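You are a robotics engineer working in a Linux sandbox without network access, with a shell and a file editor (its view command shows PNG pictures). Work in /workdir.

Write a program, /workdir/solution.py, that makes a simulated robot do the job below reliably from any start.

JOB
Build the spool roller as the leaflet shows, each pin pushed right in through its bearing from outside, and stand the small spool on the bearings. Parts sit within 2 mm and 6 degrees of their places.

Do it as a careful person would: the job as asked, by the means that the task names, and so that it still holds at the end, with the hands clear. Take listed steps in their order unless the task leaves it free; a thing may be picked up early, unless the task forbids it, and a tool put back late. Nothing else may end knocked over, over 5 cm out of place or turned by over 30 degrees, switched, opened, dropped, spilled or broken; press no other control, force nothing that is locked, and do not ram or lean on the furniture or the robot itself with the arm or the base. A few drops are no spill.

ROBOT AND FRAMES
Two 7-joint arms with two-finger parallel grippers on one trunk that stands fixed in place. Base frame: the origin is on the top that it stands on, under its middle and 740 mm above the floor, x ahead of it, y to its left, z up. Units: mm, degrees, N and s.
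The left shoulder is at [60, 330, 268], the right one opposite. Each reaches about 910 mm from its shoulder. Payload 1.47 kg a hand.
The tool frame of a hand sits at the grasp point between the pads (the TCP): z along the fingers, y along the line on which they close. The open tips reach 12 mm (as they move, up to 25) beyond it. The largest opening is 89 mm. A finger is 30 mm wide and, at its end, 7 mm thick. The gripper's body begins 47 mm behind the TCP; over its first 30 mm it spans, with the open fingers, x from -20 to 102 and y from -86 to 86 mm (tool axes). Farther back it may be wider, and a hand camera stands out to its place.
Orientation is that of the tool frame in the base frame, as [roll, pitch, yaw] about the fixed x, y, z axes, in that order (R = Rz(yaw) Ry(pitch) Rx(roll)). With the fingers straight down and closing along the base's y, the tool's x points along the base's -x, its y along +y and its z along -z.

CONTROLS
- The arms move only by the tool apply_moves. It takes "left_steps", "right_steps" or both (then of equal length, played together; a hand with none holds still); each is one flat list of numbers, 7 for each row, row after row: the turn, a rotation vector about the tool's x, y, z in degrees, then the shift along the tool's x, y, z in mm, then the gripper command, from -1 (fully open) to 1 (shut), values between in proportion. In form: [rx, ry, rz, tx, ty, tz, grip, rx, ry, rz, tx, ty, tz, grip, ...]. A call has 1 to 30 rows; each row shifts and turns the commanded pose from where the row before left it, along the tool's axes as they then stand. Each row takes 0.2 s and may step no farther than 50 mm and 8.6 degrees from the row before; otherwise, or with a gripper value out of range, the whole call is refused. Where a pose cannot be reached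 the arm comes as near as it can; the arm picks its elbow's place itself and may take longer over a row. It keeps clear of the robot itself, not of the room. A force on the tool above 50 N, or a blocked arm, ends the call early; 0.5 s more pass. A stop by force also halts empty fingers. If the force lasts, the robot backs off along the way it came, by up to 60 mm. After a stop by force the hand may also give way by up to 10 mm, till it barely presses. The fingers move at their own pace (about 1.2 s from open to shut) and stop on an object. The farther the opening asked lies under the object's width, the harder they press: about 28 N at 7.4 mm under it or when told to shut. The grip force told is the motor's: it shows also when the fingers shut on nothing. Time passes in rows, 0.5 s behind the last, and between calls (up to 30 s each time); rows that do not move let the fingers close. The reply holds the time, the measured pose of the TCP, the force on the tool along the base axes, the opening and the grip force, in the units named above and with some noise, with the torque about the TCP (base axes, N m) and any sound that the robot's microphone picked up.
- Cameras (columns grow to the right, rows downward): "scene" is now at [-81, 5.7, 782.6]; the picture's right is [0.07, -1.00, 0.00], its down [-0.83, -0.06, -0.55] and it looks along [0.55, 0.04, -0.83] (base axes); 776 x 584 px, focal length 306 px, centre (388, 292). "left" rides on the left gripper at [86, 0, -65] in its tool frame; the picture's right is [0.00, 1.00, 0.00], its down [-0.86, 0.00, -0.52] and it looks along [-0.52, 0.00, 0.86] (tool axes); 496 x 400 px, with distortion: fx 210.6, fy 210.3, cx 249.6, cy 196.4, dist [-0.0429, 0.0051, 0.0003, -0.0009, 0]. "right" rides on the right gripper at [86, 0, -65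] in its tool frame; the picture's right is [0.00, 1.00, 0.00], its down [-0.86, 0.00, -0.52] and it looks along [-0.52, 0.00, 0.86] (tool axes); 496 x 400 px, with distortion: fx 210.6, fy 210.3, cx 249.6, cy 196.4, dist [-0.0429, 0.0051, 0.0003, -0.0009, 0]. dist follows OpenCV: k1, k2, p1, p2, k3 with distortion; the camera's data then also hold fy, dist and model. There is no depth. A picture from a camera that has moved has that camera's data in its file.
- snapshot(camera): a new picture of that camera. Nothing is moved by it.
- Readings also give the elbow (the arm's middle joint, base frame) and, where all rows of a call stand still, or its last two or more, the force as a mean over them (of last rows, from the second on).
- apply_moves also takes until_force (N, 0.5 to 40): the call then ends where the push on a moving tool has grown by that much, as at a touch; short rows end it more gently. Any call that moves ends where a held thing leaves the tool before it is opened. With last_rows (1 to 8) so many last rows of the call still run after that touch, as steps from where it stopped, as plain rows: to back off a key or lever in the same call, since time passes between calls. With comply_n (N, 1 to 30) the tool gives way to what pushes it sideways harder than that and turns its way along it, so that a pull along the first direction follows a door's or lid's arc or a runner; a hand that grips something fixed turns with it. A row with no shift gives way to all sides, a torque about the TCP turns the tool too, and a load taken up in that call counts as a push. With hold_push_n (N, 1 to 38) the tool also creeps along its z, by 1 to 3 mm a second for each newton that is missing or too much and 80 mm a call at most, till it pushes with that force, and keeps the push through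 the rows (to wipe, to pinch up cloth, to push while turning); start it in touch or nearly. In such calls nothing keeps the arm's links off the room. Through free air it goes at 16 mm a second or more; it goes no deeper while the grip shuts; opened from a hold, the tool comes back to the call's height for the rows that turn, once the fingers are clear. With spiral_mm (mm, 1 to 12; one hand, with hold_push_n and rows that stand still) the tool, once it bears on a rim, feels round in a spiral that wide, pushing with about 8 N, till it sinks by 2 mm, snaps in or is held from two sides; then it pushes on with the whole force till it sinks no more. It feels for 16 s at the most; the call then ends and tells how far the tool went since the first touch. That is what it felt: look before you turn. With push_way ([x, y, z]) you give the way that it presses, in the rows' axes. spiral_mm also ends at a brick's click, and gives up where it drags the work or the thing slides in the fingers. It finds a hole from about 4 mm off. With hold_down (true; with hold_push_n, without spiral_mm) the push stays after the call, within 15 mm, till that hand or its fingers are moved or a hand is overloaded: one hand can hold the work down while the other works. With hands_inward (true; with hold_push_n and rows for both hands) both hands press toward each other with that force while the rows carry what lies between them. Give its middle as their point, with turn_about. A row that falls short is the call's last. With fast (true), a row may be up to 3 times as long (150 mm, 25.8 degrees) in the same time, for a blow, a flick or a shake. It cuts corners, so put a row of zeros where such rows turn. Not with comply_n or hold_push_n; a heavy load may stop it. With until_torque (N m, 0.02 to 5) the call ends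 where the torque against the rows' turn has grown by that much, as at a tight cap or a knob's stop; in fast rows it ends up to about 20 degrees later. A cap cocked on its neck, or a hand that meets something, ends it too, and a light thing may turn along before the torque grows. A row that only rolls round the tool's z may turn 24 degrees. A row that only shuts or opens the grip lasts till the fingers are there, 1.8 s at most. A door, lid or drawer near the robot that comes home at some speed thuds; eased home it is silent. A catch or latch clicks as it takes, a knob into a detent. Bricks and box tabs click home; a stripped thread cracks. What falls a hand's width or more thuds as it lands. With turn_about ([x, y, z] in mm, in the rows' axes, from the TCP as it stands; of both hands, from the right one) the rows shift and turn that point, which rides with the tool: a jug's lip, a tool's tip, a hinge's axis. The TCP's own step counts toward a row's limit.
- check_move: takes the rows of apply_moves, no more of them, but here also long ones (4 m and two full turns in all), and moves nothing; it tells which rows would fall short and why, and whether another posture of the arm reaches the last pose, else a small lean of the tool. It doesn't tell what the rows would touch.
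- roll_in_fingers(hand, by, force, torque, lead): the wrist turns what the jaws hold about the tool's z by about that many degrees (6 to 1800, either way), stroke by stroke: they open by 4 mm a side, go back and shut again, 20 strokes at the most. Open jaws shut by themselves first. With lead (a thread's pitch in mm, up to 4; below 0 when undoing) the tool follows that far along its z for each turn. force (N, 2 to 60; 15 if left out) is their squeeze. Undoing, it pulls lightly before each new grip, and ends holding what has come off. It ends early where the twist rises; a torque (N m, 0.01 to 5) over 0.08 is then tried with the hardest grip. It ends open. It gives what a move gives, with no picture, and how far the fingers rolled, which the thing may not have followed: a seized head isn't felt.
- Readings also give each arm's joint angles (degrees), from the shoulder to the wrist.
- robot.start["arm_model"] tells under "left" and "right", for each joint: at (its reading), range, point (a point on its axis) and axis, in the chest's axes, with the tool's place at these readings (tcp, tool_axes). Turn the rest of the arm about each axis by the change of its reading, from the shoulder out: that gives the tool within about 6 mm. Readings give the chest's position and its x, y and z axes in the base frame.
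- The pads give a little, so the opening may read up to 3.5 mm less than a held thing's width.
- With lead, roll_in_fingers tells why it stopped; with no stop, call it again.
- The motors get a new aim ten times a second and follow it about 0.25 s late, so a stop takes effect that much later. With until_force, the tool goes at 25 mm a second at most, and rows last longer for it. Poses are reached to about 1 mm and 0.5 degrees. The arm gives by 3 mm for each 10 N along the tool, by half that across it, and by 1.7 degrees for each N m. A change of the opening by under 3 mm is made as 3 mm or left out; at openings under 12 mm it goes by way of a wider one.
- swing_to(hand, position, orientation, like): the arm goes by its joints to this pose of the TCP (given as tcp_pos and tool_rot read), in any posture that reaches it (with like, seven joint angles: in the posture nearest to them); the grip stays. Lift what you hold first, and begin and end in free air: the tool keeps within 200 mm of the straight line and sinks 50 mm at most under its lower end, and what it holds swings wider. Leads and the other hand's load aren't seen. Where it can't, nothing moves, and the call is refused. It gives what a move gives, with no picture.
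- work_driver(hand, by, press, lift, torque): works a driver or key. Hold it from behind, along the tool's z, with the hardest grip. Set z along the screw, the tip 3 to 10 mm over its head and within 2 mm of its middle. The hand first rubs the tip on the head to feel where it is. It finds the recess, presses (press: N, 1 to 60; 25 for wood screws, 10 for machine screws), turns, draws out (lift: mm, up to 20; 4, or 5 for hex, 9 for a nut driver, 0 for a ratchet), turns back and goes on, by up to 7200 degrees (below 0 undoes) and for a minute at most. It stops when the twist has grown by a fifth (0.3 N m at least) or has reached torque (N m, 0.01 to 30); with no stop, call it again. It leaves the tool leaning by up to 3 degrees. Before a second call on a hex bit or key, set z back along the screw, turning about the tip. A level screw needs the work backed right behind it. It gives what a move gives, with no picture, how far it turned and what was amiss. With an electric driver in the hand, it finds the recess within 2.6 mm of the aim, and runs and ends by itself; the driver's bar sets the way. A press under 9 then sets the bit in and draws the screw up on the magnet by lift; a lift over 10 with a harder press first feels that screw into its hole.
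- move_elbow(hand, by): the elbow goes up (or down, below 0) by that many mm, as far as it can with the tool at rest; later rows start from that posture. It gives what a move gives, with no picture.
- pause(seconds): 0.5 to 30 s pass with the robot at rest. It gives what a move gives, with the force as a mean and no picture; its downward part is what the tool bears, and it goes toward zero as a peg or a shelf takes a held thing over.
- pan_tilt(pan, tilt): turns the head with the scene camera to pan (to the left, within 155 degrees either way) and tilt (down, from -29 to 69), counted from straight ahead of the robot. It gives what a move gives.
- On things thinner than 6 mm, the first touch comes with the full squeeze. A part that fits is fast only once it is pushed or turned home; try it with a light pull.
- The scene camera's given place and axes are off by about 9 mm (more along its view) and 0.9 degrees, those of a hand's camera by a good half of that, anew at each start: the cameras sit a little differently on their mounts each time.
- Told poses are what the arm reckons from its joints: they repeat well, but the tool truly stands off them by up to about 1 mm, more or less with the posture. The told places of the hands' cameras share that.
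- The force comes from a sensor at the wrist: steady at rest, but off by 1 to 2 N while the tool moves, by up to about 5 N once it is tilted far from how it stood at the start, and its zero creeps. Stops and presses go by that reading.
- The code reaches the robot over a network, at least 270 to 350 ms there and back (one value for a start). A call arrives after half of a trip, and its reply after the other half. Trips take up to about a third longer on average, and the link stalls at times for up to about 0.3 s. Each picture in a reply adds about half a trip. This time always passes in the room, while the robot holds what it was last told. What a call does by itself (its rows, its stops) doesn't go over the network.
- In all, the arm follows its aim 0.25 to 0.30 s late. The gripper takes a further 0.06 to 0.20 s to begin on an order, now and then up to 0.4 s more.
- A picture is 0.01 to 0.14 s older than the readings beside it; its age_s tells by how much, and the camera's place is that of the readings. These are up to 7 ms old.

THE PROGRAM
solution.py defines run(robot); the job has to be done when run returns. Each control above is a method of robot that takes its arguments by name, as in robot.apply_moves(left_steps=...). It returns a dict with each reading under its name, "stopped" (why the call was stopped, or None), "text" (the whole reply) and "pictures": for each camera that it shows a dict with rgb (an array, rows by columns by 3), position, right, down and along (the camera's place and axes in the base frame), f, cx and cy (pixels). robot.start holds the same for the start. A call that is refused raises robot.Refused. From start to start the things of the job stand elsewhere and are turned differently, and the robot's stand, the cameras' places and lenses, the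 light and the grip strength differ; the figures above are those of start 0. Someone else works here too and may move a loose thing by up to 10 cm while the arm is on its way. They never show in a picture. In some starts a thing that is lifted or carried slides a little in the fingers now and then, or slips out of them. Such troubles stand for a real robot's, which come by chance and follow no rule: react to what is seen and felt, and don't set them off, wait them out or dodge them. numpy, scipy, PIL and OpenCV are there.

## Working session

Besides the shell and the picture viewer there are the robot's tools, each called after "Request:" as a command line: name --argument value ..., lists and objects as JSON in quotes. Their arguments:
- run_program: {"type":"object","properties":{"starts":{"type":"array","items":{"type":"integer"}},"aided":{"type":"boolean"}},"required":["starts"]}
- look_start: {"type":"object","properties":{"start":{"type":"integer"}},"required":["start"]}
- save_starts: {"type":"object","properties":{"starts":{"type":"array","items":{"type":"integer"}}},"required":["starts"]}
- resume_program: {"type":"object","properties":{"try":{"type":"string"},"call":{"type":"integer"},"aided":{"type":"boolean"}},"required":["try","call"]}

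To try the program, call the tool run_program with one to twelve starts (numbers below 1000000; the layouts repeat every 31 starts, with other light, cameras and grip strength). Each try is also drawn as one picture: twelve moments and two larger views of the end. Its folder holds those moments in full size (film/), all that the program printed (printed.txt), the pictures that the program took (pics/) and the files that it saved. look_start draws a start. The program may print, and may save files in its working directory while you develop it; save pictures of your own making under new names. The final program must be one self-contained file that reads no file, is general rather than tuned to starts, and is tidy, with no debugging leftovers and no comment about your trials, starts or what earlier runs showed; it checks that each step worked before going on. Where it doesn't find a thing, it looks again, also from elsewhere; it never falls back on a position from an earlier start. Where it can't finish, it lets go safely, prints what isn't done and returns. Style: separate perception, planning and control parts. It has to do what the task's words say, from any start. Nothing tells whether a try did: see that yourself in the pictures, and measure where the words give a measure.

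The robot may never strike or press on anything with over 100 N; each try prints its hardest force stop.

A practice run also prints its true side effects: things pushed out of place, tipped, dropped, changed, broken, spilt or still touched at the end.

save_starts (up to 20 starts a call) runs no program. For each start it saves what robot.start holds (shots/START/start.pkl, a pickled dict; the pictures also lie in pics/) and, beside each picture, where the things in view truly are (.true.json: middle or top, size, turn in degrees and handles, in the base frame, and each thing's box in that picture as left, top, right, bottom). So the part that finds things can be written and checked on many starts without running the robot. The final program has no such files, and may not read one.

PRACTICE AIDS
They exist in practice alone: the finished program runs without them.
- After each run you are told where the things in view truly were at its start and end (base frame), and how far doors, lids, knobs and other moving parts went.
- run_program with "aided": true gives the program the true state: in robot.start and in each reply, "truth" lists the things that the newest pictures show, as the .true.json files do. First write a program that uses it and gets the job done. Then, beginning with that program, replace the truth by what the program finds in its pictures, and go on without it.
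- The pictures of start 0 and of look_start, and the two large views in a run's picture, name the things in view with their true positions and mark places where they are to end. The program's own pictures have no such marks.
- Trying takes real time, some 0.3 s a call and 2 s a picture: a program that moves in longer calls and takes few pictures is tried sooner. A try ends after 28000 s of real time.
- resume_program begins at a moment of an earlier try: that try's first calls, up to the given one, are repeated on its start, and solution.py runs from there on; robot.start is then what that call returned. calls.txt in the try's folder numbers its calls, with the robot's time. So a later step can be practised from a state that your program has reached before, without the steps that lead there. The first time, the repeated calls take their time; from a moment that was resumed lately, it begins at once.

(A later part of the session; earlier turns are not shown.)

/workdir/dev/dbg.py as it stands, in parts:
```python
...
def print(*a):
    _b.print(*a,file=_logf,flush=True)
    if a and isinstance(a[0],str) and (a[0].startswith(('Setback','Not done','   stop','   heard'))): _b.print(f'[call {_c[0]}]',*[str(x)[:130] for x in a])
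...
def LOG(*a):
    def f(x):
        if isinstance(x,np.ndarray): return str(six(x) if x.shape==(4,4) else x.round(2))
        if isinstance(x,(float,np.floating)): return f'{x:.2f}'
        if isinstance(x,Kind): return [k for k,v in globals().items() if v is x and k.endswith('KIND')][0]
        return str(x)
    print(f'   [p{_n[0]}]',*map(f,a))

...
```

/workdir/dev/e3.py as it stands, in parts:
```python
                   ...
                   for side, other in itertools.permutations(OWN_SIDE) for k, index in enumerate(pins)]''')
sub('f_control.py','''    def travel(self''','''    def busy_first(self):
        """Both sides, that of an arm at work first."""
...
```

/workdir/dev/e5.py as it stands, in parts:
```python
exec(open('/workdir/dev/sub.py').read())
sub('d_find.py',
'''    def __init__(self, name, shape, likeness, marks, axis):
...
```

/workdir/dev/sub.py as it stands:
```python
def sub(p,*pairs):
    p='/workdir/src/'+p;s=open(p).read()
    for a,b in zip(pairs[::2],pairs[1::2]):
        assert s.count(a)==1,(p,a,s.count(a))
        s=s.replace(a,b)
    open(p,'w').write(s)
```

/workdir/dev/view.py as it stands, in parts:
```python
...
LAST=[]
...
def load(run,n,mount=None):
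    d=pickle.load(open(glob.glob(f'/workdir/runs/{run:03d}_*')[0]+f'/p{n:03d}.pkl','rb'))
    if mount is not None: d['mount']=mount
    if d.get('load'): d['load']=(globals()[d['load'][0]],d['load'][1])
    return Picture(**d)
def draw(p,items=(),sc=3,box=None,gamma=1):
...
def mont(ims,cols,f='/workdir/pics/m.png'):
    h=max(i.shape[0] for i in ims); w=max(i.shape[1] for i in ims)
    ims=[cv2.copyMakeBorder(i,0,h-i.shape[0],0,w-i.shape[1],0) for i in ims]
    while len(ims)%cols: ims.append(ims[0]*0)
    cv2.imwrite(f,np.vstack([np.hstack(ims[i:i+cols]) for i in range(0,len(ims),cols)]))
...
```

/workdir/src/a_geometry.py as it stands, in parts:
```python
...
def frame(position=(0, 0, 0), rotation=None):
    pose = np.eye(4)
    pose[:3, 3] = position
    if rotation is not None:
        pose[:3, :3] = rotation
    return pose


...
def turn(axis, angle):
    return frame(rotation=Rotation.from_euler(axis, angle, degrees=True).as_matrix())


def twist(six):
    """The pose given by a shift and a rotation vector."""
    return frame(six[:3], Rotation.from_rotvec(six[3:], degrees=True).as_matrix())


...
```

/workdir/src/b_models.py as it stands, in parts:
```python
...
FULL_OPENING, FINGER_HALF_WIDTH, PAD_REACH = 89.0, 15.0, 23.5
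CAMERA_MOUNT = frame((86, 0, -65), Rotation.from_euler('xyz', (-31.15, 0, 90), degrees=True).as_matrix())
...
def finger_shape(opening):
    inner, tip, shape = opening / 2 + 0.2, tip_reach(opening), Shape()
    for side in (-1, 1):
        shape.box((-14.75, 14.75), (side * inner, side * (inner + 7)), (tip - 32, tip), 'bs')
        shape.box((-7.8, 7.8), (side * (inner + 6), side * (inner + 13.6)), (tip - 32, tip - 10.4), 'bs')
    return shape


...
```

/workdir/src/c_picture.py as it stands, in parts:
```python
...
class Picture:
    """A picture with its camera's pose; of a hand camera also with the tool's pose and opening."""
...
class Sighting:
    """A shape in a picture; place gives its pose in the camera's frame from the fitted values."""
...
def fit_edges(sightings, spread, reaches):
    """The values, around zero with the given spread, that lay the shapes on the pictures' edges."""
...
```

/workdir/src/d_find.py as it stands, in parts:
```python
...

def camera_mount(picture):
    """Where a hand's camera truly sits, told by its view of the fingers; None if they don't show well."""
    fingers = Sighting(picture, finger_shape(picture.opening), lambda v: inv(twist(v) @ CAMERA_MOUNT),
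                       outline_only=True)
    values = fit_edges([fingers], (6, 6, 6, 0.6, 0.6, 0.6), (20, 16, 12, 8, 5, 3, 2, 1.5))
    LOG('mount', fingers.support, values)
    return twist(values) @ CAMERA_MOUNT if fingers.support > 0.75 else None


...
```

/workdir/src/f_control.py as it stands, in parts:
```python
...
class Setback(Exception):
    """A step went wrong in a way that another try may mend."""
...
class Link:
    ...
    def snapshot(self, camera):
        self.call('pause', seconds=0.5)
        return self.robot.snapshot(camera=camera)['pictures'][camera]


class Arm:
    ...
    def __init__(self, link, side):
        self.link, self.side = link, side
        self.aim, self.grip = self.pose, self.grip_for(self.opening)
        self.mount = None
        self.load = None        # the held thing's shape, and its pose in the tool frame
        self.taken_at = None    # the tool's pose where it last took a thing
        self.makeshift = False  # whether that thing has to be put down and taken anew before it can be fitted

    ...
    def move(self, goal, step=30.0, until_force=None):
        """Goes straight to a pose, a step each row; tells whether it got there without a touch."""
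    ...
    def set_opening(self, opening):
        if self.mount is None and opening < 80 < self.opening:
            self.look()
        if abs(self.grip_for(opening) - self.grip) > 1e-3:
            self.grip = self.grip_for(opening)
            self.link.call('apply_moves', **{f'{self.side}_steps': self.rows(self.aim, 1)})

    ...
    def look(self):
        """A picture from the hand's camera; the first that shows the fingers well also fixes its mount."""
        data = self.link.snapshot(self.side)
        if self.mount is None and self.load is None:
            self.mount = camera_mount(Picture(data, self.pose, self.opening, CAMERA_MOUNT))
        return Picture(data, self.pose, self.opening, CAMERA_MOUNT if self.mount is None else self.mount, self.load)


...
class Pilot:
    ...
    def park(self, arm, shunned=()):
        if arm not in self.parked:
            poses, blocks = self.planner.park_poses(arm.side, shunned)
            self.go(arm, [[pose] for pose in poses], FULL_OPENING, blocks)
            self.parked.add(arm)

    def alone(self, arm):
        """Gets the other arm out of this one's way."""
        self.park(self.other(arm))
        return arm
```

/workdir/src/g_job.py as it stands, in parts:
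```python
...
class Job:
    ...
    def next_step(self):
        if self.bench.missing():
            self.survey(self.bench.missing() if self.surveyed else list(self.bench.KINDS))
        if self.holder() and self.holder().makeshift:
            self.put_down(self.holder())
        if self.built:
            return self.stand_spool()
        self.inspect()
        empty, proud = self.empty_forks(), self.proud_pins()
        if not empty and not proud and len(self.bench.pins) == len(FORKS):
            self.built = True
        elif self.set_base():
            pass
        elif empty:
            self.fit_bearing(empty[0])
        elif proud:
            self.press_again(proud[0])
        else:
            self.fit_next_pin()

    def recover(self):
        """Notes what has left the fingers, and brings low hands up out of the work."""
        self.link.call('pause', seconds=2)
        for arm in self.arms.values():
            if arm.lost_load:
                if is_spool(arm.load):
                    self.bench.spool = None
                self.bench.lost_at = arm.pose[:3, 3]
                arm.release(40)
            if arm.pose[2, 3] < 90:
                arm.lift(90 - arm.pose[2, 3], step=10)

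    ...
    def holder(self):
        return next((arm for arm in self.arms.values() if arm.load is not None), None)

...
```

```bash
cd /workdir && sed -n 278,314p src/e_plan.py; echo ------; sed -n 320,345p src/g_job.py; cat dev/sub.py; cp -r src bak/src_036
```

```text
        """Ways over the low things and round the tall ones and the other arm."""
        blocks = self.obstacles(not is_spool(load)) + [Block(np.eye(4), (2000, 2000, TAB_TOP)), other_arm]
        return self.chains[side].routes(start, end, hand_balls(opening, load), blocks)

    def clutter(self):
        """The low things that may stand in the fingers' way: the floors, and what rises from them."""
        bench = self.bench
        tray, base = bench.tray, bench.base
        walls = [Block(tray @ shift(y=side * 98), (130, 2, TRAY_RIM)) for side in (-1, 1)]
        walls += [Block(tray @ shift(side * 128), (2, 100, TRAY_RIM)) for side in (-1, 1)]
        walls += [Block(tray @ pocket @ shift(z=-13.3), (14.5, 7, 10)) for pocket in POCKETS]
        walls += [Block(tray @ rest @ shift(14, 0, -7.5), (2.5, 5, 4)) for rest in RESTS]
        walls += [Block(base @ shift(x * FORK_X, y * SLOT_Y), (13, 12, CHEEK_TOP)) for x, y in FORKS]
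        walls += [Block(base @ shift(y=side * 27.8), (12, 3.3, TAB_TOP)) for side in (-1, 1)]
        walls += [Block(pose, (BEARING_RADIUS, BEARING_WIDTH / 2, 0), drum=True) for pose in bench.placed(BEARINGS)]
        walls += [Block(pose @ shift(x), half) for pose in bench.placed(PINS)
                  for x, half in ((-7, (7, 7.5, 7.5)), (12, (12, 4, 4)))]
        return [Block(pose, half) for pose, *half in bench.floors()], walls

    def rate_holds(self, holds, play, fumbled):
        """Those holds that have room for fingers opened by so much more than the part, as (score, hold) pairs."""
        floors, walls = self.clutter()
        fingers = {width: np.vstack([gripper_screen(opening, 0).wire(14) for opening in (width, width + play)])
                   for width in {hold.width for hold in holds}}
        rated = []
        for hold in holds:
            tool, body = hold.place @ hold.grip, hand_balls(hold.width + play)[4:]
            lean = np.degrees(np.arccos(np.clip(-tool[2, 2], -1, 1)))
            if lean > 70:
                continue
            points, centres = moved(tool, fingers[hold.width]), moved(tool, body[:, :3])
            room = min(3, *(5 * floor.distance(points).min() for floor in floors),
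                       *(wall.distance(points).min() for wall in walls),
                       *((wall.distance(centres) - body[:, 3]).min() for wall in walls))
            misses = sum(apart(tool, other) < 5 and norm(rotation_vector(inv(tool) @ other)) < 20 for other in fumbled)
            if room > 0.3:
                rated.append((4 * room + 20 * (hold.fits and room > 1.2) - hold.cost - lean / 15 - 15 * misses, hold))
------
        self.view_tray()
        if len(self.bench.placed(BEARINGS)) < len(FORKS):
            return self.fetch_stray(BEARINGS, bearing_holds, OWN_SIDE)
        with self.taking(BEARINGS, min(self.bench.stock[BEARINGS])) as rough:
            paths = [[shift(z=height) @ place @ BEARING_GRIP for height in (50, 0)] for place in both_ways(rough)]
            arm = self.pilot.alone(self.arms[self.planner.best_side(paths, 22)[0]])
            rough = both_ways(rough)[self.pilot.go(arm, paths, 22)]
            arm.set_opening(22)
            arm.move(shift(z=22) @ rough @ BEARING_GRIP, step=10, until_force=5)
            bearing = measure_pocketed_bearing(arm.look(), rough)
            if bearing is None:
                raise Setback('the bearing is not where it was')
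            arm.load = BEARING, self.grasp(arm, Hold(bearing, BEARING_GRIP, BEARING_WIDTH), 'bearing')
        arm.lift(55, step=12)
        return arm

    def fit_bearing(self, fork):
        """Lowers a bearing into a fork's slot as far as the fingers allow, and lets it drop onto its seat."""
        arm, bench = self.holder() or self.fetch_bearing(), self.bench
        grip, entry = inv(arm.load[1]), CHEEK_TOP + BEARING_RADIUS - AXLE_Z
        stride, least_depth = (0.8, 1.5) if arm.opening > 2 * BEARING_WIDTH else (0.5, 6)

        def over(height, aside=0.0):
            return bench.base @ seat @ shift(0, aside, height) @ grip

        seats = both_ways(bearing_seat(fork))[::-fork[0]]
def sub(p,*pairs):
    p='/workdir/src/'+p;s=open(p).read()
    for a,b in zip(pairs[::2],pairs[1::2]):
        assert s.count(a)==1,(p,a,s.count(a))
        s=s.replace(a,b)
    open(p,'w').write(s)
```

```bash
cd /workdir && grep -n "mount" runs/036_start29/log.txt | head; grep -h "mount" runs/03[0-5]*/log.txt | awk '{print $3}' | sort | uniq -c; head -30 runs/036_start29/log.txt | cut -c1-200; ls runs | tail -30
```

```text
11:   [p2] mount 0.87 [ 0.18  4.12 -6.75  0.31 -0.03 -0.15]
186:   [p36] mount 0.38 [ 7.99  2.61 -7.61 -0.37  0.04  0.69]
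      1 0.39
      1 0.45
      1 0.72
      1 0.75
      3 0.76
      1 0.77
      1 0.81
      3 0.82
      3 0.83
      1 0.84
      1 0.85
      1 0.86
      3 0.87
      1 0.88
      2 0.89
      2 0.90
      1 0.92
      2 0.94
      3 0.95
      2 0.96
      1 0.97
   [p1] leaflet 0.85 [245.67 242.33   0.     0.     0.    57.9 ]
== survey [['leaflet', 'base', 'spool', 'tray']] t 201.4 call 1
   [p1] route left [440. 380. 340. 180.   0.   0.] [ -7.44 -18.47  -0.01 117.29   0.    81.2   -7.45] [0 0]
   [p1] route right [ 440. -380.  340.  180.    0.    0.] [ -7.57 -18.48   0.02 117.28   0.01  81.19  -7.56] [40  0]
   [p2] leaflet 0.85 [245.67 242.33   0.     0.     0.    57.9 ]
   [p2] base 0.95 [416.88  72.03   0.     0.     0.    30.45]
   [p2] spool 0.75 [620.75 231.62  75.5    0.     0.    18.81]
   [p2] tray 0.94 [ 257.5  -120.62    0.      0.      0.     37.31]
== inspect [] t 211.3 call 7
   [p2] route right [391.01  56.83 115.   173.68  47.27   0.  ] [ 49.5   15.39  -0.08 117.23   0.03  47.37  18.94] [0 0]
   [p2] mount 0.87 [ 0.18  4.12 -6.75  0.31 -0.03 -0.15]
   [p3] BASE_KIND 0.80 1.00 [409.58  65.92  -0.21   0.2    0.08  31.11]
   [p3] teal in slot (-1, -1) 1.00 1.00
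   [p3] teal in slot (-1, 1) 1.00 1.00
   [p3] teal in slot (1, -1) 1.00 1.00
   [p3] teal in slot (1, 1) 1.00 1.00
   [p3] work pose -19.65 29.69 [439.58  40.92   0.     0.     0.     0.  ]
== move_base [[-31.109700428567223]] t 219.1 call 10
   [p3] route right [ 409.67   65.8    96.79 -173.21  -48.22    0.12] [ 48.62  20.3   -0.18 113.51   0.38  46.14  17.07] [ 0 40]
   [p4] BASE_KIND 0.81 0.99 [409.62  65.86  -0.31   0.15  -0.06  31.14]
   [p4] grasp [-0.05 -0.33 -0.31 -0.03  0.51 -0.06] 61.90 [-0.4 -0.4  3.3]
== inspect [] t 246.2 call 25
   [p4] route right [409.87  40.59 115.   180.     0.47   0.  ] [ 46.7   15.47  -0.08 117.11   0.03  47.41  46.3 ] [40  0]
   [p5] BASE_KIND 0.84 1.00 [439.23  40.91  -0.62   0.09  -0.1    0.19]
   [p5] teal in slot (-1, -1) 1.00 1.00
   [p5] teal in slot (-1, 1) 1.00 1.00
   [p5] teal in slot (1, -1) 1.00 1.00
   [p5] teal in slot (1, 1) 1.00 1.00
== fit_bearing [(-1, -1)] t 250.0 call 29
== fetch_bearing [] t 250.0 call 29
027_start21
028_start0
028_start1
028_start2
028_start3
029_start1
030_start1
030_start10
030_start12
030_start13
030_start14
030_start2
030_start4
030_start5
030_start6
030_start7
030_start8
030_start9
031_start10
032_start22
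032_start5
033_start0
033_start17
033_start23
033_start26
033_start29
033_start5
034_start23
035_start23
036_start29
```

```bash
cd /workdir && grep -H "mount" runs/0[23]*/log.txt | sed 's/runs\///; s/\/log.txt:/ /; s/  */ /g' | sort -k4 -n | head -40
```

```text
036_start29 [p36] mount 0.38 [ 7.99 2.61 -7.61 -0.37 0.04 0.69]
030_start8 [p37] mount 0.39 [ 6.13 0.45 -12.87 0.25 -0.01 0.23]
030_start2 [p41] mount 0.45 [-28.53 -2.68 35.84 0.31 -0.09 1.04]
030_start7 [p36] mount 0.72 [ 2.06 1.09 -1.32 -0.68 0.05 0.36]
035_start23 [p49] mount 0.75 [ 1.37 -0.19 2.09 1.1 0.34 -1.32]
030_start1 [p15] mount 0.76 [-4.95 2.73 7.09 0.21 0.03 0.12]
030_start12 [p2] mount 0.76 [-5.71 -2.26 4.85 -0.46 0.14 0.02]
030_start6 [p24] mount 0.76 [-4.48 -1.99 -2.03 0.23 0.61 -0.26]
033_start29 [p10] mount 0.77 [-5.06 6.75 7.54 0.04 0.16 -0.2 ]
030_start7 [p2] mount 0.81 [-0.59 -1.5 1.5 0.12 0.08 -0.3 ]
030_start1 [p2] mount 0.82 [-5.09 2.29 1.93 -0.06 0.16 -0.17]
030_start8 [p2] mount 0.82 [ 2.16 2.05 1.07 -0.28 0.02 0.12]
033_start0 [p2] mount 0.82 [-5.25 0.19 3.96 0.29 -0.29 -0.41]
030_start4 [p2] mount 0.83 [-2.11 4.7 -2.86 0.43 -0.04 -0.16]
033_start0 [p10] mount 0.83 [-3.83 1.97 8.94 -0.27 0.33 -0.34]
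033_start23 [p2] mount 0.83 [-1.55 -2.32 3.41 -0.03 0.36 0.4 ]
030_start9 [p22] mount 0.84 [ 0.11 1.79 -1.69 0.8 0. -0.54]
030_start2 [p2] mount 0.85 [-0.75 -4.36 9.22 0.5 0.23 -0.08]
030_start6 [p2] mount 0.86 [ 0.73 1.4 -1.54 0.24 -0.41 -0.27]
030_start10 [p2] mount 0.87 [ 3.35 4.06 -2.57 0.15 0.15 -0.23]
030_start13 [p51] mount 0.87 [ 3.87 -0.22 -2.06 -0.05 -0.03 0.38]
033_start26 [p2] mount 0.87 [ 3.33 -4.27 -10.54 0.24 0.08 -0.13]
036_start29 [p2] mount 0.87 [ 0.18 4.12 -6.75 0.31 -0.03 -0.15]
033_start29 [p2] mount 0.88 [ 0.38 4.13 -7.07 0.37 -0.11 -0.16]
030_start10 [p21] mount 0.89 [ 3.12 7.4 -8.46 -0.21 0.21 0.08]
030_start9 [p2] mount 0.89 [ 2.07 -2.09 5.56 0.09 0.5 0.21]
030_start14 [p2] mount 0.90 [-0.01 1.99 -3.97 0.32 0.05 -0.03]
033_start17 [p2] mount 0.90 [ 7.79 -0.21 -0.27 0.22 -0.07 0.02]
030_start12 [p24] mount 0.92 [ 1.26 -1.58 0.99 -0.32 0.08 0.2 ]
030_start13 [p2] mount 0.94 [ 1.74 -0.31 -11.99 -0.26 -0.31 -0.14]
030_start14 [p19] mount 0.94 [ 0.34 -1.52 -0.52 0.17 -0.45 0.26]
030_start7 [p37] mount 0.95 [0.45 0.49 0.18 0. 0.31 0.07]
030_start8 [p38] mount 0.95 [ 0.79 0.42 -7.27 0.6 0.22 0.23]
035_start23 [p50] mount 0.95 [ 1.46 0.77 4.59 0.09 0.02 -0.14]
030_start2 [p42] mount 0.96 [0.19 3. 0.73 0.28 0.21 0.06]
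033_start5 [p2] mount 0.96 [ 2.86 -1.49 -10.55 -0.31 -0.26 0.32]
035_start23 [p2] mount 0.97 [-1.16 -2.28 3.05 0.04 0.4 0.43]
```

```bash
cd /workdir && cat dev/s0.py | head -40; ls shots | wc -l; ls shots | tr '\n' ' '; cat dev/view.py | head -40
```

```text
exec(open('/workdir/dev/view.py').read())
def ldx(r,n):
    d=pickle.load(open(f'/workdir/runs/{r}/p{n:03d}.pkl','rb'))
    if d.get('load'): d['load']=(globals()[d['load'][0]],d['load'][1])
    return Picture(**d)
def cases(name,prefix='03[3-4]'):
    for r in sorted(glob.glob(f'/workdir/runs/{prefix}_*/shots.pkl')):
        r=r.split('/')[-2]; d=pickle.load(open(f'/workdir/runs/{r}/state.pkl','rb')); sh=pickle.load(open(f'/workdir/runs/{r}/shots.pkl','rb'))
        b=Bench(); vars(b).update(d['bench'])
        T=[t for t in d['truth'] if t['name'] in('skate bearing','axle pin')]
        for k,t in enumerate(T):
            ps=[ldx(r,n) for n,tag in sh if tag==k]
            if ps and name in t['name']: yield r,b,t,ps
def crop(p,c,items=(),h=30,sc=4):
    u=p.project(np.array([c],float))[0]
    return draw(p,items,sc,[max(u[0]-h,0),max(u[1]-h,0),u[0]+h,u[1]+h])
if __name__=='__main__' and len(sys.argv)>1 and sys.argv[0].endswith('s0.py'):
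    ims=[]
    for r,b,t,ps in cases(sys.argv[1]):
        print(r,t['centre'],t['yaw'],t['tilt']); ims+=[crop(p,t['centre']) for p in ps]
    mont(ims,8)
34
0 1 10 104 11 12 13 14 15 16 17 18 19 2 20 21 22 23 24 25 26 27 28 29 3 30 4 42 5 6 7 73 8 9 import glob,sys,pickle
for _f in sorted(glob.glob('/workdir/src/[a-z]_*.py')): exec(open(_f).read())
def LOG(*a): LAST[:]=a
LAST=[]
np.set_printoptions(precision=2,suppress=True,linewidth=170)
def six(T): return np.r_[T[:3,3],rotation_vector(T)].round(2)
def load(run,n,mount=None):
    d=pickle.load(open(glob.glob(f'/workdir/runs/{run:03d}_*')[0]+f'/p{n:03d}.pkl','rb'))
    if mount is not None: d['mount']=mount
    if d.get('load'): d['load']=(globals()[d['load'][0]],d['load'][1])
    return Picture(**d)
def draw(p,items=(),sc=3,box=None,gamma=1):
    im=(255*(p.rgb[...,::-1]/255.)**gamma).astype(np.uint8)
    im=cv2.resize(im,None,fx=sc,fy=sc,interpolation=cv2.INTER_CUBIC);al=[]
    for k,(shape,T) in enumerate(items):
        P,_=shape.edge_points((inv(T)@p.pose)[:3,3],1.0);uv=p.project(moved(T,P));al.append(uv)
        for q in (uv+.5)*sc-.5: cv2.circle(im,tuple(int(x) for x in q*16),11,[(0,0,255),(255,0,255),(255,0,0),(0,255,0)][k%4],-1,cv2.LINE_AA,4)
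    if box is None and al:
        uv=np.vstack(al);box=[*np.maximum(uv.min(0)-8,0),*(uv.max(0)+8)]
    if box is None: return im
    x0,y0,x1,y1=[int(b*sc) for b in box]
    return im[y0:y1,x0:x1]
def mont(ims,cols,f='/workdir/pics/m.png'):
    h=max(i.shape[0] for i in ims); w=max(i.shape[1] for i in ims)
    ims=[cv2.copyMakeBorder(i,0,h-i.shape[0],0,w-i.shape[1],0) for i in ims]
    while len(ims)%cols: ims.append(ims[0]*0)
    cv2.imwrite(f,np.vstack([np.hstack(ims[i:i+cols]) for i in range(0,len(ims),cols)]))
def ld(run,n):
    if glob.glob(f'/workdir/runs/{run}'): run=glob.escape(run)+'/.'
    d=pickle.load(open(glob.glob(f'/workdir/runs/{run}*')[0]+f'/p{n:03d}.pkl','rb'))
    if d.get('load'): d['load']=(globals()[d['load'][0]],d['load'][1])
    return Picture(**d)
```

```bash
cd /workdir && cat > dev/m1.py <<'E'
exec(open('/workdir/dev/s0.py').read().split("if __name__")[0])
ims=[]
for s in range(31):
    st=pickle.load(open(f'/workdir/shots/{s}/start.pkl','rb'))
    out=[]
    for side in ('left','right'):
        tool=frame(st[f'{side}_tcp_pos'],Rotation.from_euler('xyz',st[f'{side}_tool_rot'],degrees=True).as_matrix())
        p=Picture(st['pictures'][side],tool,st[f'{side}_opening'],CAMERA_MOUNT)
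        m=camera_mount(p); out.append(f'{side} {LAST[1]:.2f} {LAST[2]}')
        if s in (1,7,12,29): ims.append(draw(p,[],1))
    print(s,*out)
mont(ims,4)
E
python dev/m1.py
```

```text
0 left 0.79 [-3.82  2.08  8.95 -0.2   0.48 -0.16] right 0.78 [-5.33  0.26  4.01  0.48 -0.2  -0.24]
1 left 0.75 [-5.01  2.81  7.02  0.29  0.03  0.28] right 0.80 [-5.14  2.32  1.97 -0.05  0.21 -0.19]
2 left 0.85 [ 0.25  3.03  0.56  0.22  0.21 -0.01] right 0.73 [-0.57 -3.52  7.07 -0.52  0.32  0.64]
3 left 0.90 [-0.74 -1.23  4.07  0.28 -0.14 -0.63] right 0.90 [-2.03  3.43 -3.66  0.38 -0.05  0.07]
4 left 0.87 [ 3.79  1.   -6.52  0.07 -0.16 -0.01] right 0.84 [-2.15  4.63 -2.83  0.35  0.16 -0.28]
5 left 0.77 [-6.88 -6.56  9.85 -0.07  0.08  0.2 ] right 0.94 [  2.87  -1.51 -10.49  -0.33  -0.13   0.31]
6 left 0.85 [-4.5  -1.93 -2.09  0.22  0.45 -0.19] right 0.83 [ 0.71  1.47 -1.56  0.3  -0.26 -0.17]
7 left 0.84 [ 0.42  0.44  0.11 -0.16  0.33 -0.09] right 0.79 [-0.58 -1.48  1.53  0.05 -0.1  -0.31]
8 left 0.94 [ 0.6   0.37 -7.26  0.45  0.11  0.08] right 0.81 [ 2.02  2.14  1.15 -0.22  0.01  0.22]
9 left 0.83 [ 0.1   1.82 -1.71  0.81  0.   -0.46] right 0.85 [ 2.06 -2.08  5.61  0.11  0.64  0.25]
10 left 0.88 [ 3.12  7.41 -8.47 -0.26  0.08  0.08] right 0.82 [ 3.33  4.12 -2.54  0.21  0.16 -0.17]
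11 left 0.85 [-1.71 -0.37  5.49 -0.18 -0.13  0.02] right 0.88 [-2.42 -1.75 -0.75 -0.41 -0.06  0.43]
12 left 0.88 [ 1.22 -1.59  0.94 -0.35  0.05  0.25] right 0.74 [-5.74 -2.27  4.89 -0.53  0.1  -0.03]
13 left 0.92 [ 3.67 -0.21 -1.72 -0.06 -0.08  0.37] right 0.91 [  1.71  -0.26 -11.94  -0.33  -0.5   -0.11]
14 left 0.78 [ 0.31 -1.43 -0.63  0.11 -0.34  0.35] right 0.88 [-0.06  2.01 -3.98  0.26 -0.   -0.07]
15 left 0.85 [-0.4  -4.69  2.47 -0.25  0.3   0.15] right 0.74 [ 6.12  2.7   3.04  0.29  0.26 -0.48]
16 left 0.94 [-0.06 -3.06  3.96 -0.2   0.06  0.33] right 0.95 [  2.43   0.83 -10.33   0.02   0.13   0.09]
17 left 0.91 [-1.2   3.39 -0.46 -0.31 -0.24  0.02] right 0.92 [ 7.73 -0.23 -0.17  0.17 -0.23 -0.02]
18 left 0.92 [ 2.15 -2.28  5.62  0.01 -0.31 -0.12] right 0.82 [ 4.97 -0.54 -4.66  0.47  0.14 -0.25]
19 left 0.83 [ 0.56 -0.54 -1.21 -0.21 -0.26 -0.07] right 0.83 [ 2.41 -2.18  1.06 -0.05  0.04  0.34]
20 left 0.94 [ 6.74 -1.11 -9.44 -0.27  0.02  0.22] right 0.78 [-4.7  -0.49 10.8   0.19  0.3  -0.03]
21 left 0.94 [ 1.   -0.57 -4.92  0.07 -0.14  0.06] right 0.94 [ 6.29 -4.78 -0.04  0.17 -0.25  0.3 ]
22 left 0.83 [-0.36  0.27  9.24 -0.11  0.3  -0.05] right 0.88 [ 0.89 -1.34  0.38  0.19 -0.41  0.11]
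23 left 0.86 [1.32 0.82 4.83 0.12 0.12 0.  ] right 0.80 [-1.56 -2.39  3.42 -0.11  0.19  0.37]
24 left 0.80 [-1.56 -0.82 12.39 -0.28  0.25  0.11] right 0.69 [ 0.22  5.47  4.14  0.83  0.67 -1.01]
25 left 0.76 [-3.7   4.04  2.53  0.2   0.06  0.16] right 0.83 [ 1.08 -1.94  0.25  0.1  -0.09 -0.11]
26 left 0.76 [-7.87  2.83  3.82 -0.3  -0.03  0.24] right 0.85 [  3.35  -4.29 -10.51   0.2   -0.03  -0.15]
27 left 0.85 [ 0.15  8.26  3.17 -0.32  0.24 -0.06] right 0.80 [-1.81  2.44  6.63  0.39  0.25 -0.26]
28 left 0.95 [ 0.32  1.61 -4.99  0.04 -0.31  0.17] right 0.44 [-9.8  -0.69  1.6  -0.87  0.09  1.31]
29 left 0.48 [-4.81  4.82  0.8   2.45 -0.17 -2.41] right 0.93 [ 0.33  4.12 -7.01  0.34 -0.07 -0.19]
30 left 0.85 [-0.89  0.04  4.66 -0.34 -0.1   0.21] right 0.84 [-2.39 -7.01  3.09  0.17 -0.24  0.41]
```

View /workdir/pics/m.png

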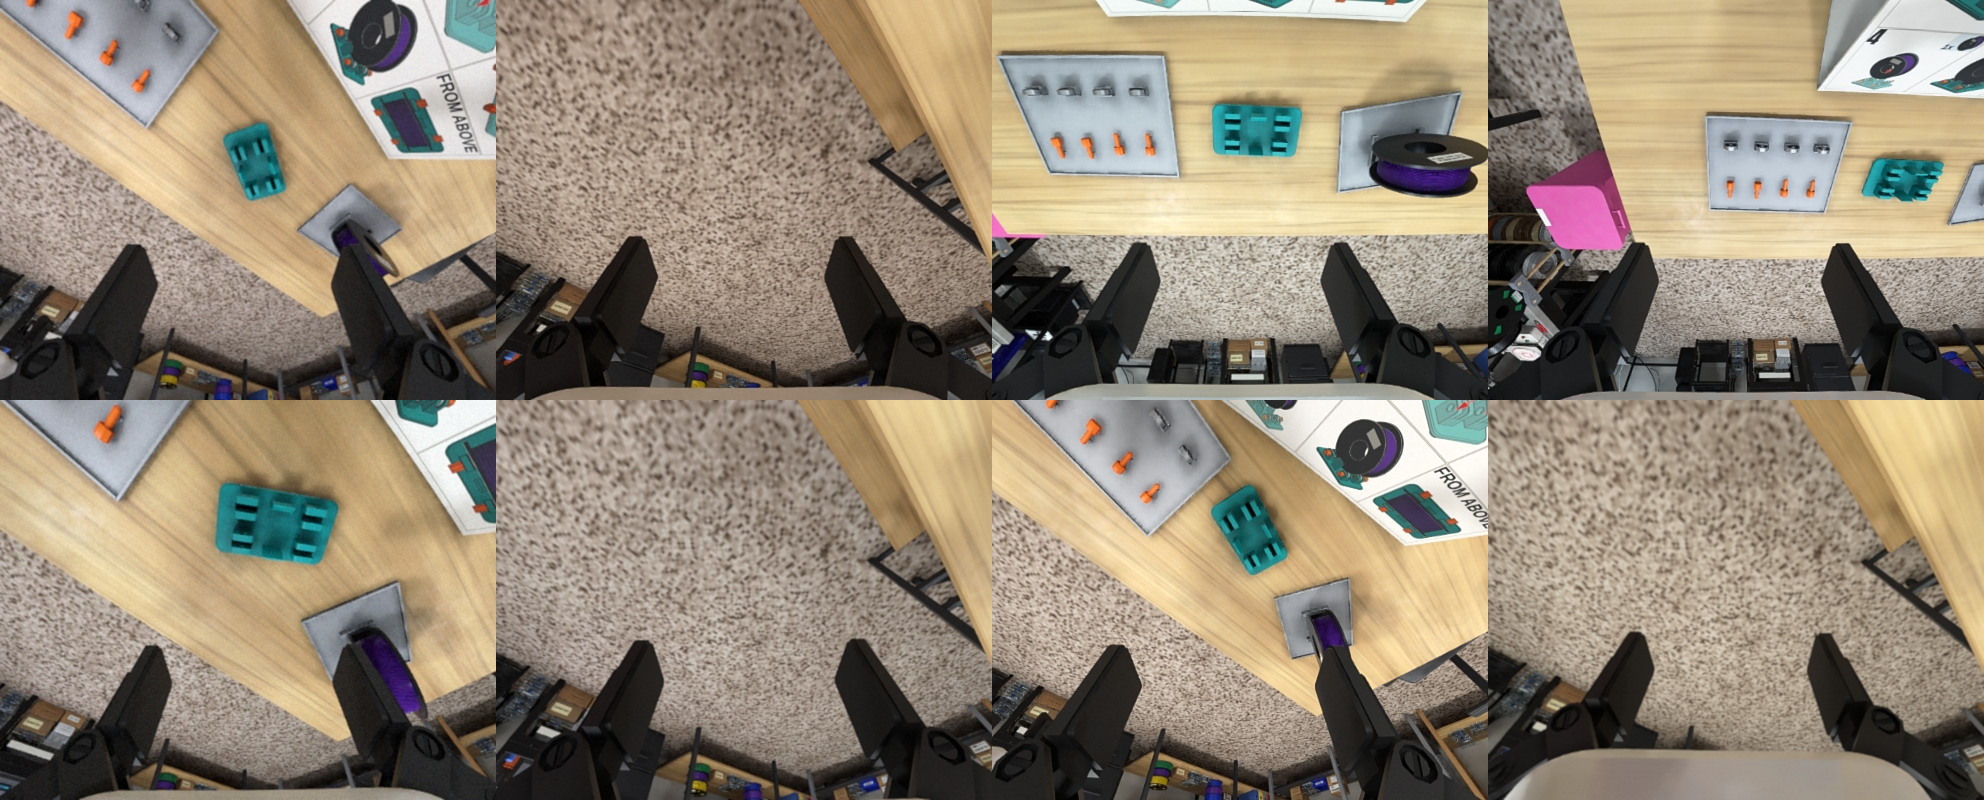

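```bash
cd /workdir && cat > /tmp/e1.py <<'E'
exec(open('/workdir/dev/sub.py').read())
sub('d_find.py','''def camera_mount(picture):
    """Where a hand's camera truly sits, told by its view of the fingers; None if they don't show well."""
    fingers = Sighting(picture, finger_shape(picture.opening), lambda v: inv(twist(v) @ CAMERA_MOUNT),
                       outline_only=True)
    values = fit_edges([fingers], (6, 6, 6, 0.6, 0.6, 0.6), (20, 16, 12, 8, 5, 3, 2, 1.5))
    LOG('mount', fingers.support, values)
    return twist(values) @ CAMERA_MOUNT if fingers.support > 0.75 else None
''','''def camera_mount(pictures):
    """Where a hand's camera truly sits, told by two views of the open fingers that agree; or None."""
    fits = []
    for picture in pictures:
        fingers = Sighting(picture, finger_shape(picture.opening), lambda v: inv(twist(v) @ CAMERA_MOUNT),
                           outline_only=True)
        values = fit_edges([fingers], (6, 6, 6, 0.6, 0.6, 0.6), (20, 16, 12, 8, 5, 3, 2, 1.5))
        LOG('mount', fingers.support, values)
        if fingers.support > 0.6:
            fits.append(values)
    agreed = [(a + b) / 2 for a, b in itertools.combinations(fits, 2) if abs(a - b).max() < 0.5]
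    return twist(np.mean(agreed, 0)) @ CAMERA_MOUNT if agreed else None
''')
sub('f_control.py','''        if self.mount is None and opening < 80 < self.opening:
            self.look()
''','',
'''        """A picture from the hand's camera; the first that shows the fingers well also fixes its mount."""
        data = self.link.snapshot(self.side)
        if self.mount is None and self.load is None:
            self.mount = camera_mount(Picture(data, self.pose, self.opening, CAMERA_MOUNT))
        return Picture(''','''        data = self.link.snapshot(self.side)
        return Picture(''',
'''        self.mount = None
''','''        self.mount = None       # the camera's pose in the tool frame, once it has been measured
''',
'''    def alone(self, arm):
''','''    def calibrate(self, arm):
        """Measures where a hand's camera sits, turning the parked hand to show its fingers before other things."""
        self.park(arm)
        arm.set_opening(FULL_OPENING)
        parked, pictures = arm.aim, []
        for angle in 0, 35, -35, 70, -70:
            if angle:
                arm.move(parked @ turn('z', angle))
            pictures.append(arm.look())
            arm.mount = camera_mount(pictures)
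            if arm.mount is not None:
                break
        arm.move(parked)
        if arm.mount is None:
            raise Setback(f'the {arm.side} camera does not show the fingers well')

    def alone(self, arm):
''')
sub('g_job.py','''        if self.holder() and self.holder().makeshift:
''','''        for arm in self.arms.values():
            if arm.mount is None:
                self.pilot.calibrate(arm)
        if self.holder() and self.holder().makeshift:
''')
E
python /tmp/e1.py; grep -n "spool" runs/030_*/log.txt | grep -v "route\|^runs/030_start[0-9]*/log.txt:[0-9]: \|==" | sed 's/runs\///; s/\/log.txt:[0-9]*:/ /; s/  */ /g' | head -70
```

```text
030_start1 [p47] held spool 0.83 [-0.35 -0.15 1.52 -0.15 -0. -0.07]
030_start1 [p47] spool down [ 0.06 0.37 -0.72 -0.12 0.15 -0.39] [-0.1 -0.3 -2.1]
030_start1 [p48] spool 1.09 0.89 [-0.09 -0.42 0.32 -0.16 -0.05 0.47]
030_start10 [p51] held spool 0.78 [-0.15 -0.14 1.14 0.02 0. -0.04]
030_start10 [p51] spool down [ 0.2 -0.03 -0.31 -0.08 -0.03 -0.22] [ 0.7 0.1 -3.1]
030_start10 [p52] spool 0.91 0.95 [-0.29 -0.48 -0.07 -0.11 -0.26 -0.06]
030_start12 [p53] held spool 0.85 [-0.03 -0.37 1.46 0.06 0. -0.1 ]
030_start12 [p53] spool down [ 0.18 0.72 -0.18 0.31 -0.42 0.02] [-0.2 0.2 -2.1]
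030_start12 [p54] spool 0.67 0.93 [-0.11 -0.96 -0.67 0.39 -0.22 -0.28]
030_start13 [p53] held spool 0.87 [ 0.53 0.05 1.53 -0.02 0. -0.09]
030_start13 [p53] spool down [-0.14 -0.26 -0.31 0.18 0.01 0.24] [-1.1 -0.3 -2.9]
030_start13 [p54] spool 0.71 0.95 [ 0.11 0.08 -0.26 0.06 0.01 -0.36]
030_start14 [p50] held spool 0.70 [ 0.71 0.26 1.97 0.03 0. -0.07]
030_start14 [p50] spool down [-0.4 0.07 0.32 0.26 -0.28 -0.09] [-1. -0.1 -2.4]
030_start14 [p51] spool 1.71 0.86 [-0.2 -0.63 0.05 0.44 0.13 0.06]
030_start2 [p55] held spool 0.88 [ 0.13 0.11 1.36 0.07 -0. -0.08]
030_start2 [p55] spool down [-0.12 0.3 -0.06 0.04 -0.06 0.11] [-0.1 0.4 -3. ]
030_start2 [p56] spool 1.10 0.94 [-0.04 -0.15 0.26 0.2 -0.06 0.03]
030_start6 [p54] held spool 0.87 [ 0.46 -0.1 0.94 -0.05 -0. -0.02]
030_start6 [p54] spool down [ 0.13 0.63 -0.25 -0.11 -0.19 -0.07] [ 0.2 -0.2 -1.9]
030_start6 [p55] spool 0.32 0.96 [ 0.21 -0.26 0.08 -0.21 0.1 0.33]
030_start7 [p51] held spool 0.87 [ 0.15 0.25 1.36 -0.03 -0. -0.04]
030_start7 [p51] spool down [ 0.28 -0.07 -0.19 0.21 -0.26 0.05] [ 0.1 0.3 -2. ]
030_start7 [p52] spool 0.88 0.97 [-0.17 -0.6 -0.15 0.77 -0.11 -0.37]
030_start8 [p49] held spool 0.80 [ 0.24 0.09 1.33 0.06 0. -0.14]
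030_start8 [p49] spool down [-0.07 -0.06 -0.23 -0.03 0.03 -0.01] [ 0.4 0.5 -1.8]
030_start8 [p50] spool 0.85 0.93 [-0.16 -0.79 -0. 0.26 -0.02 -0.01]
```

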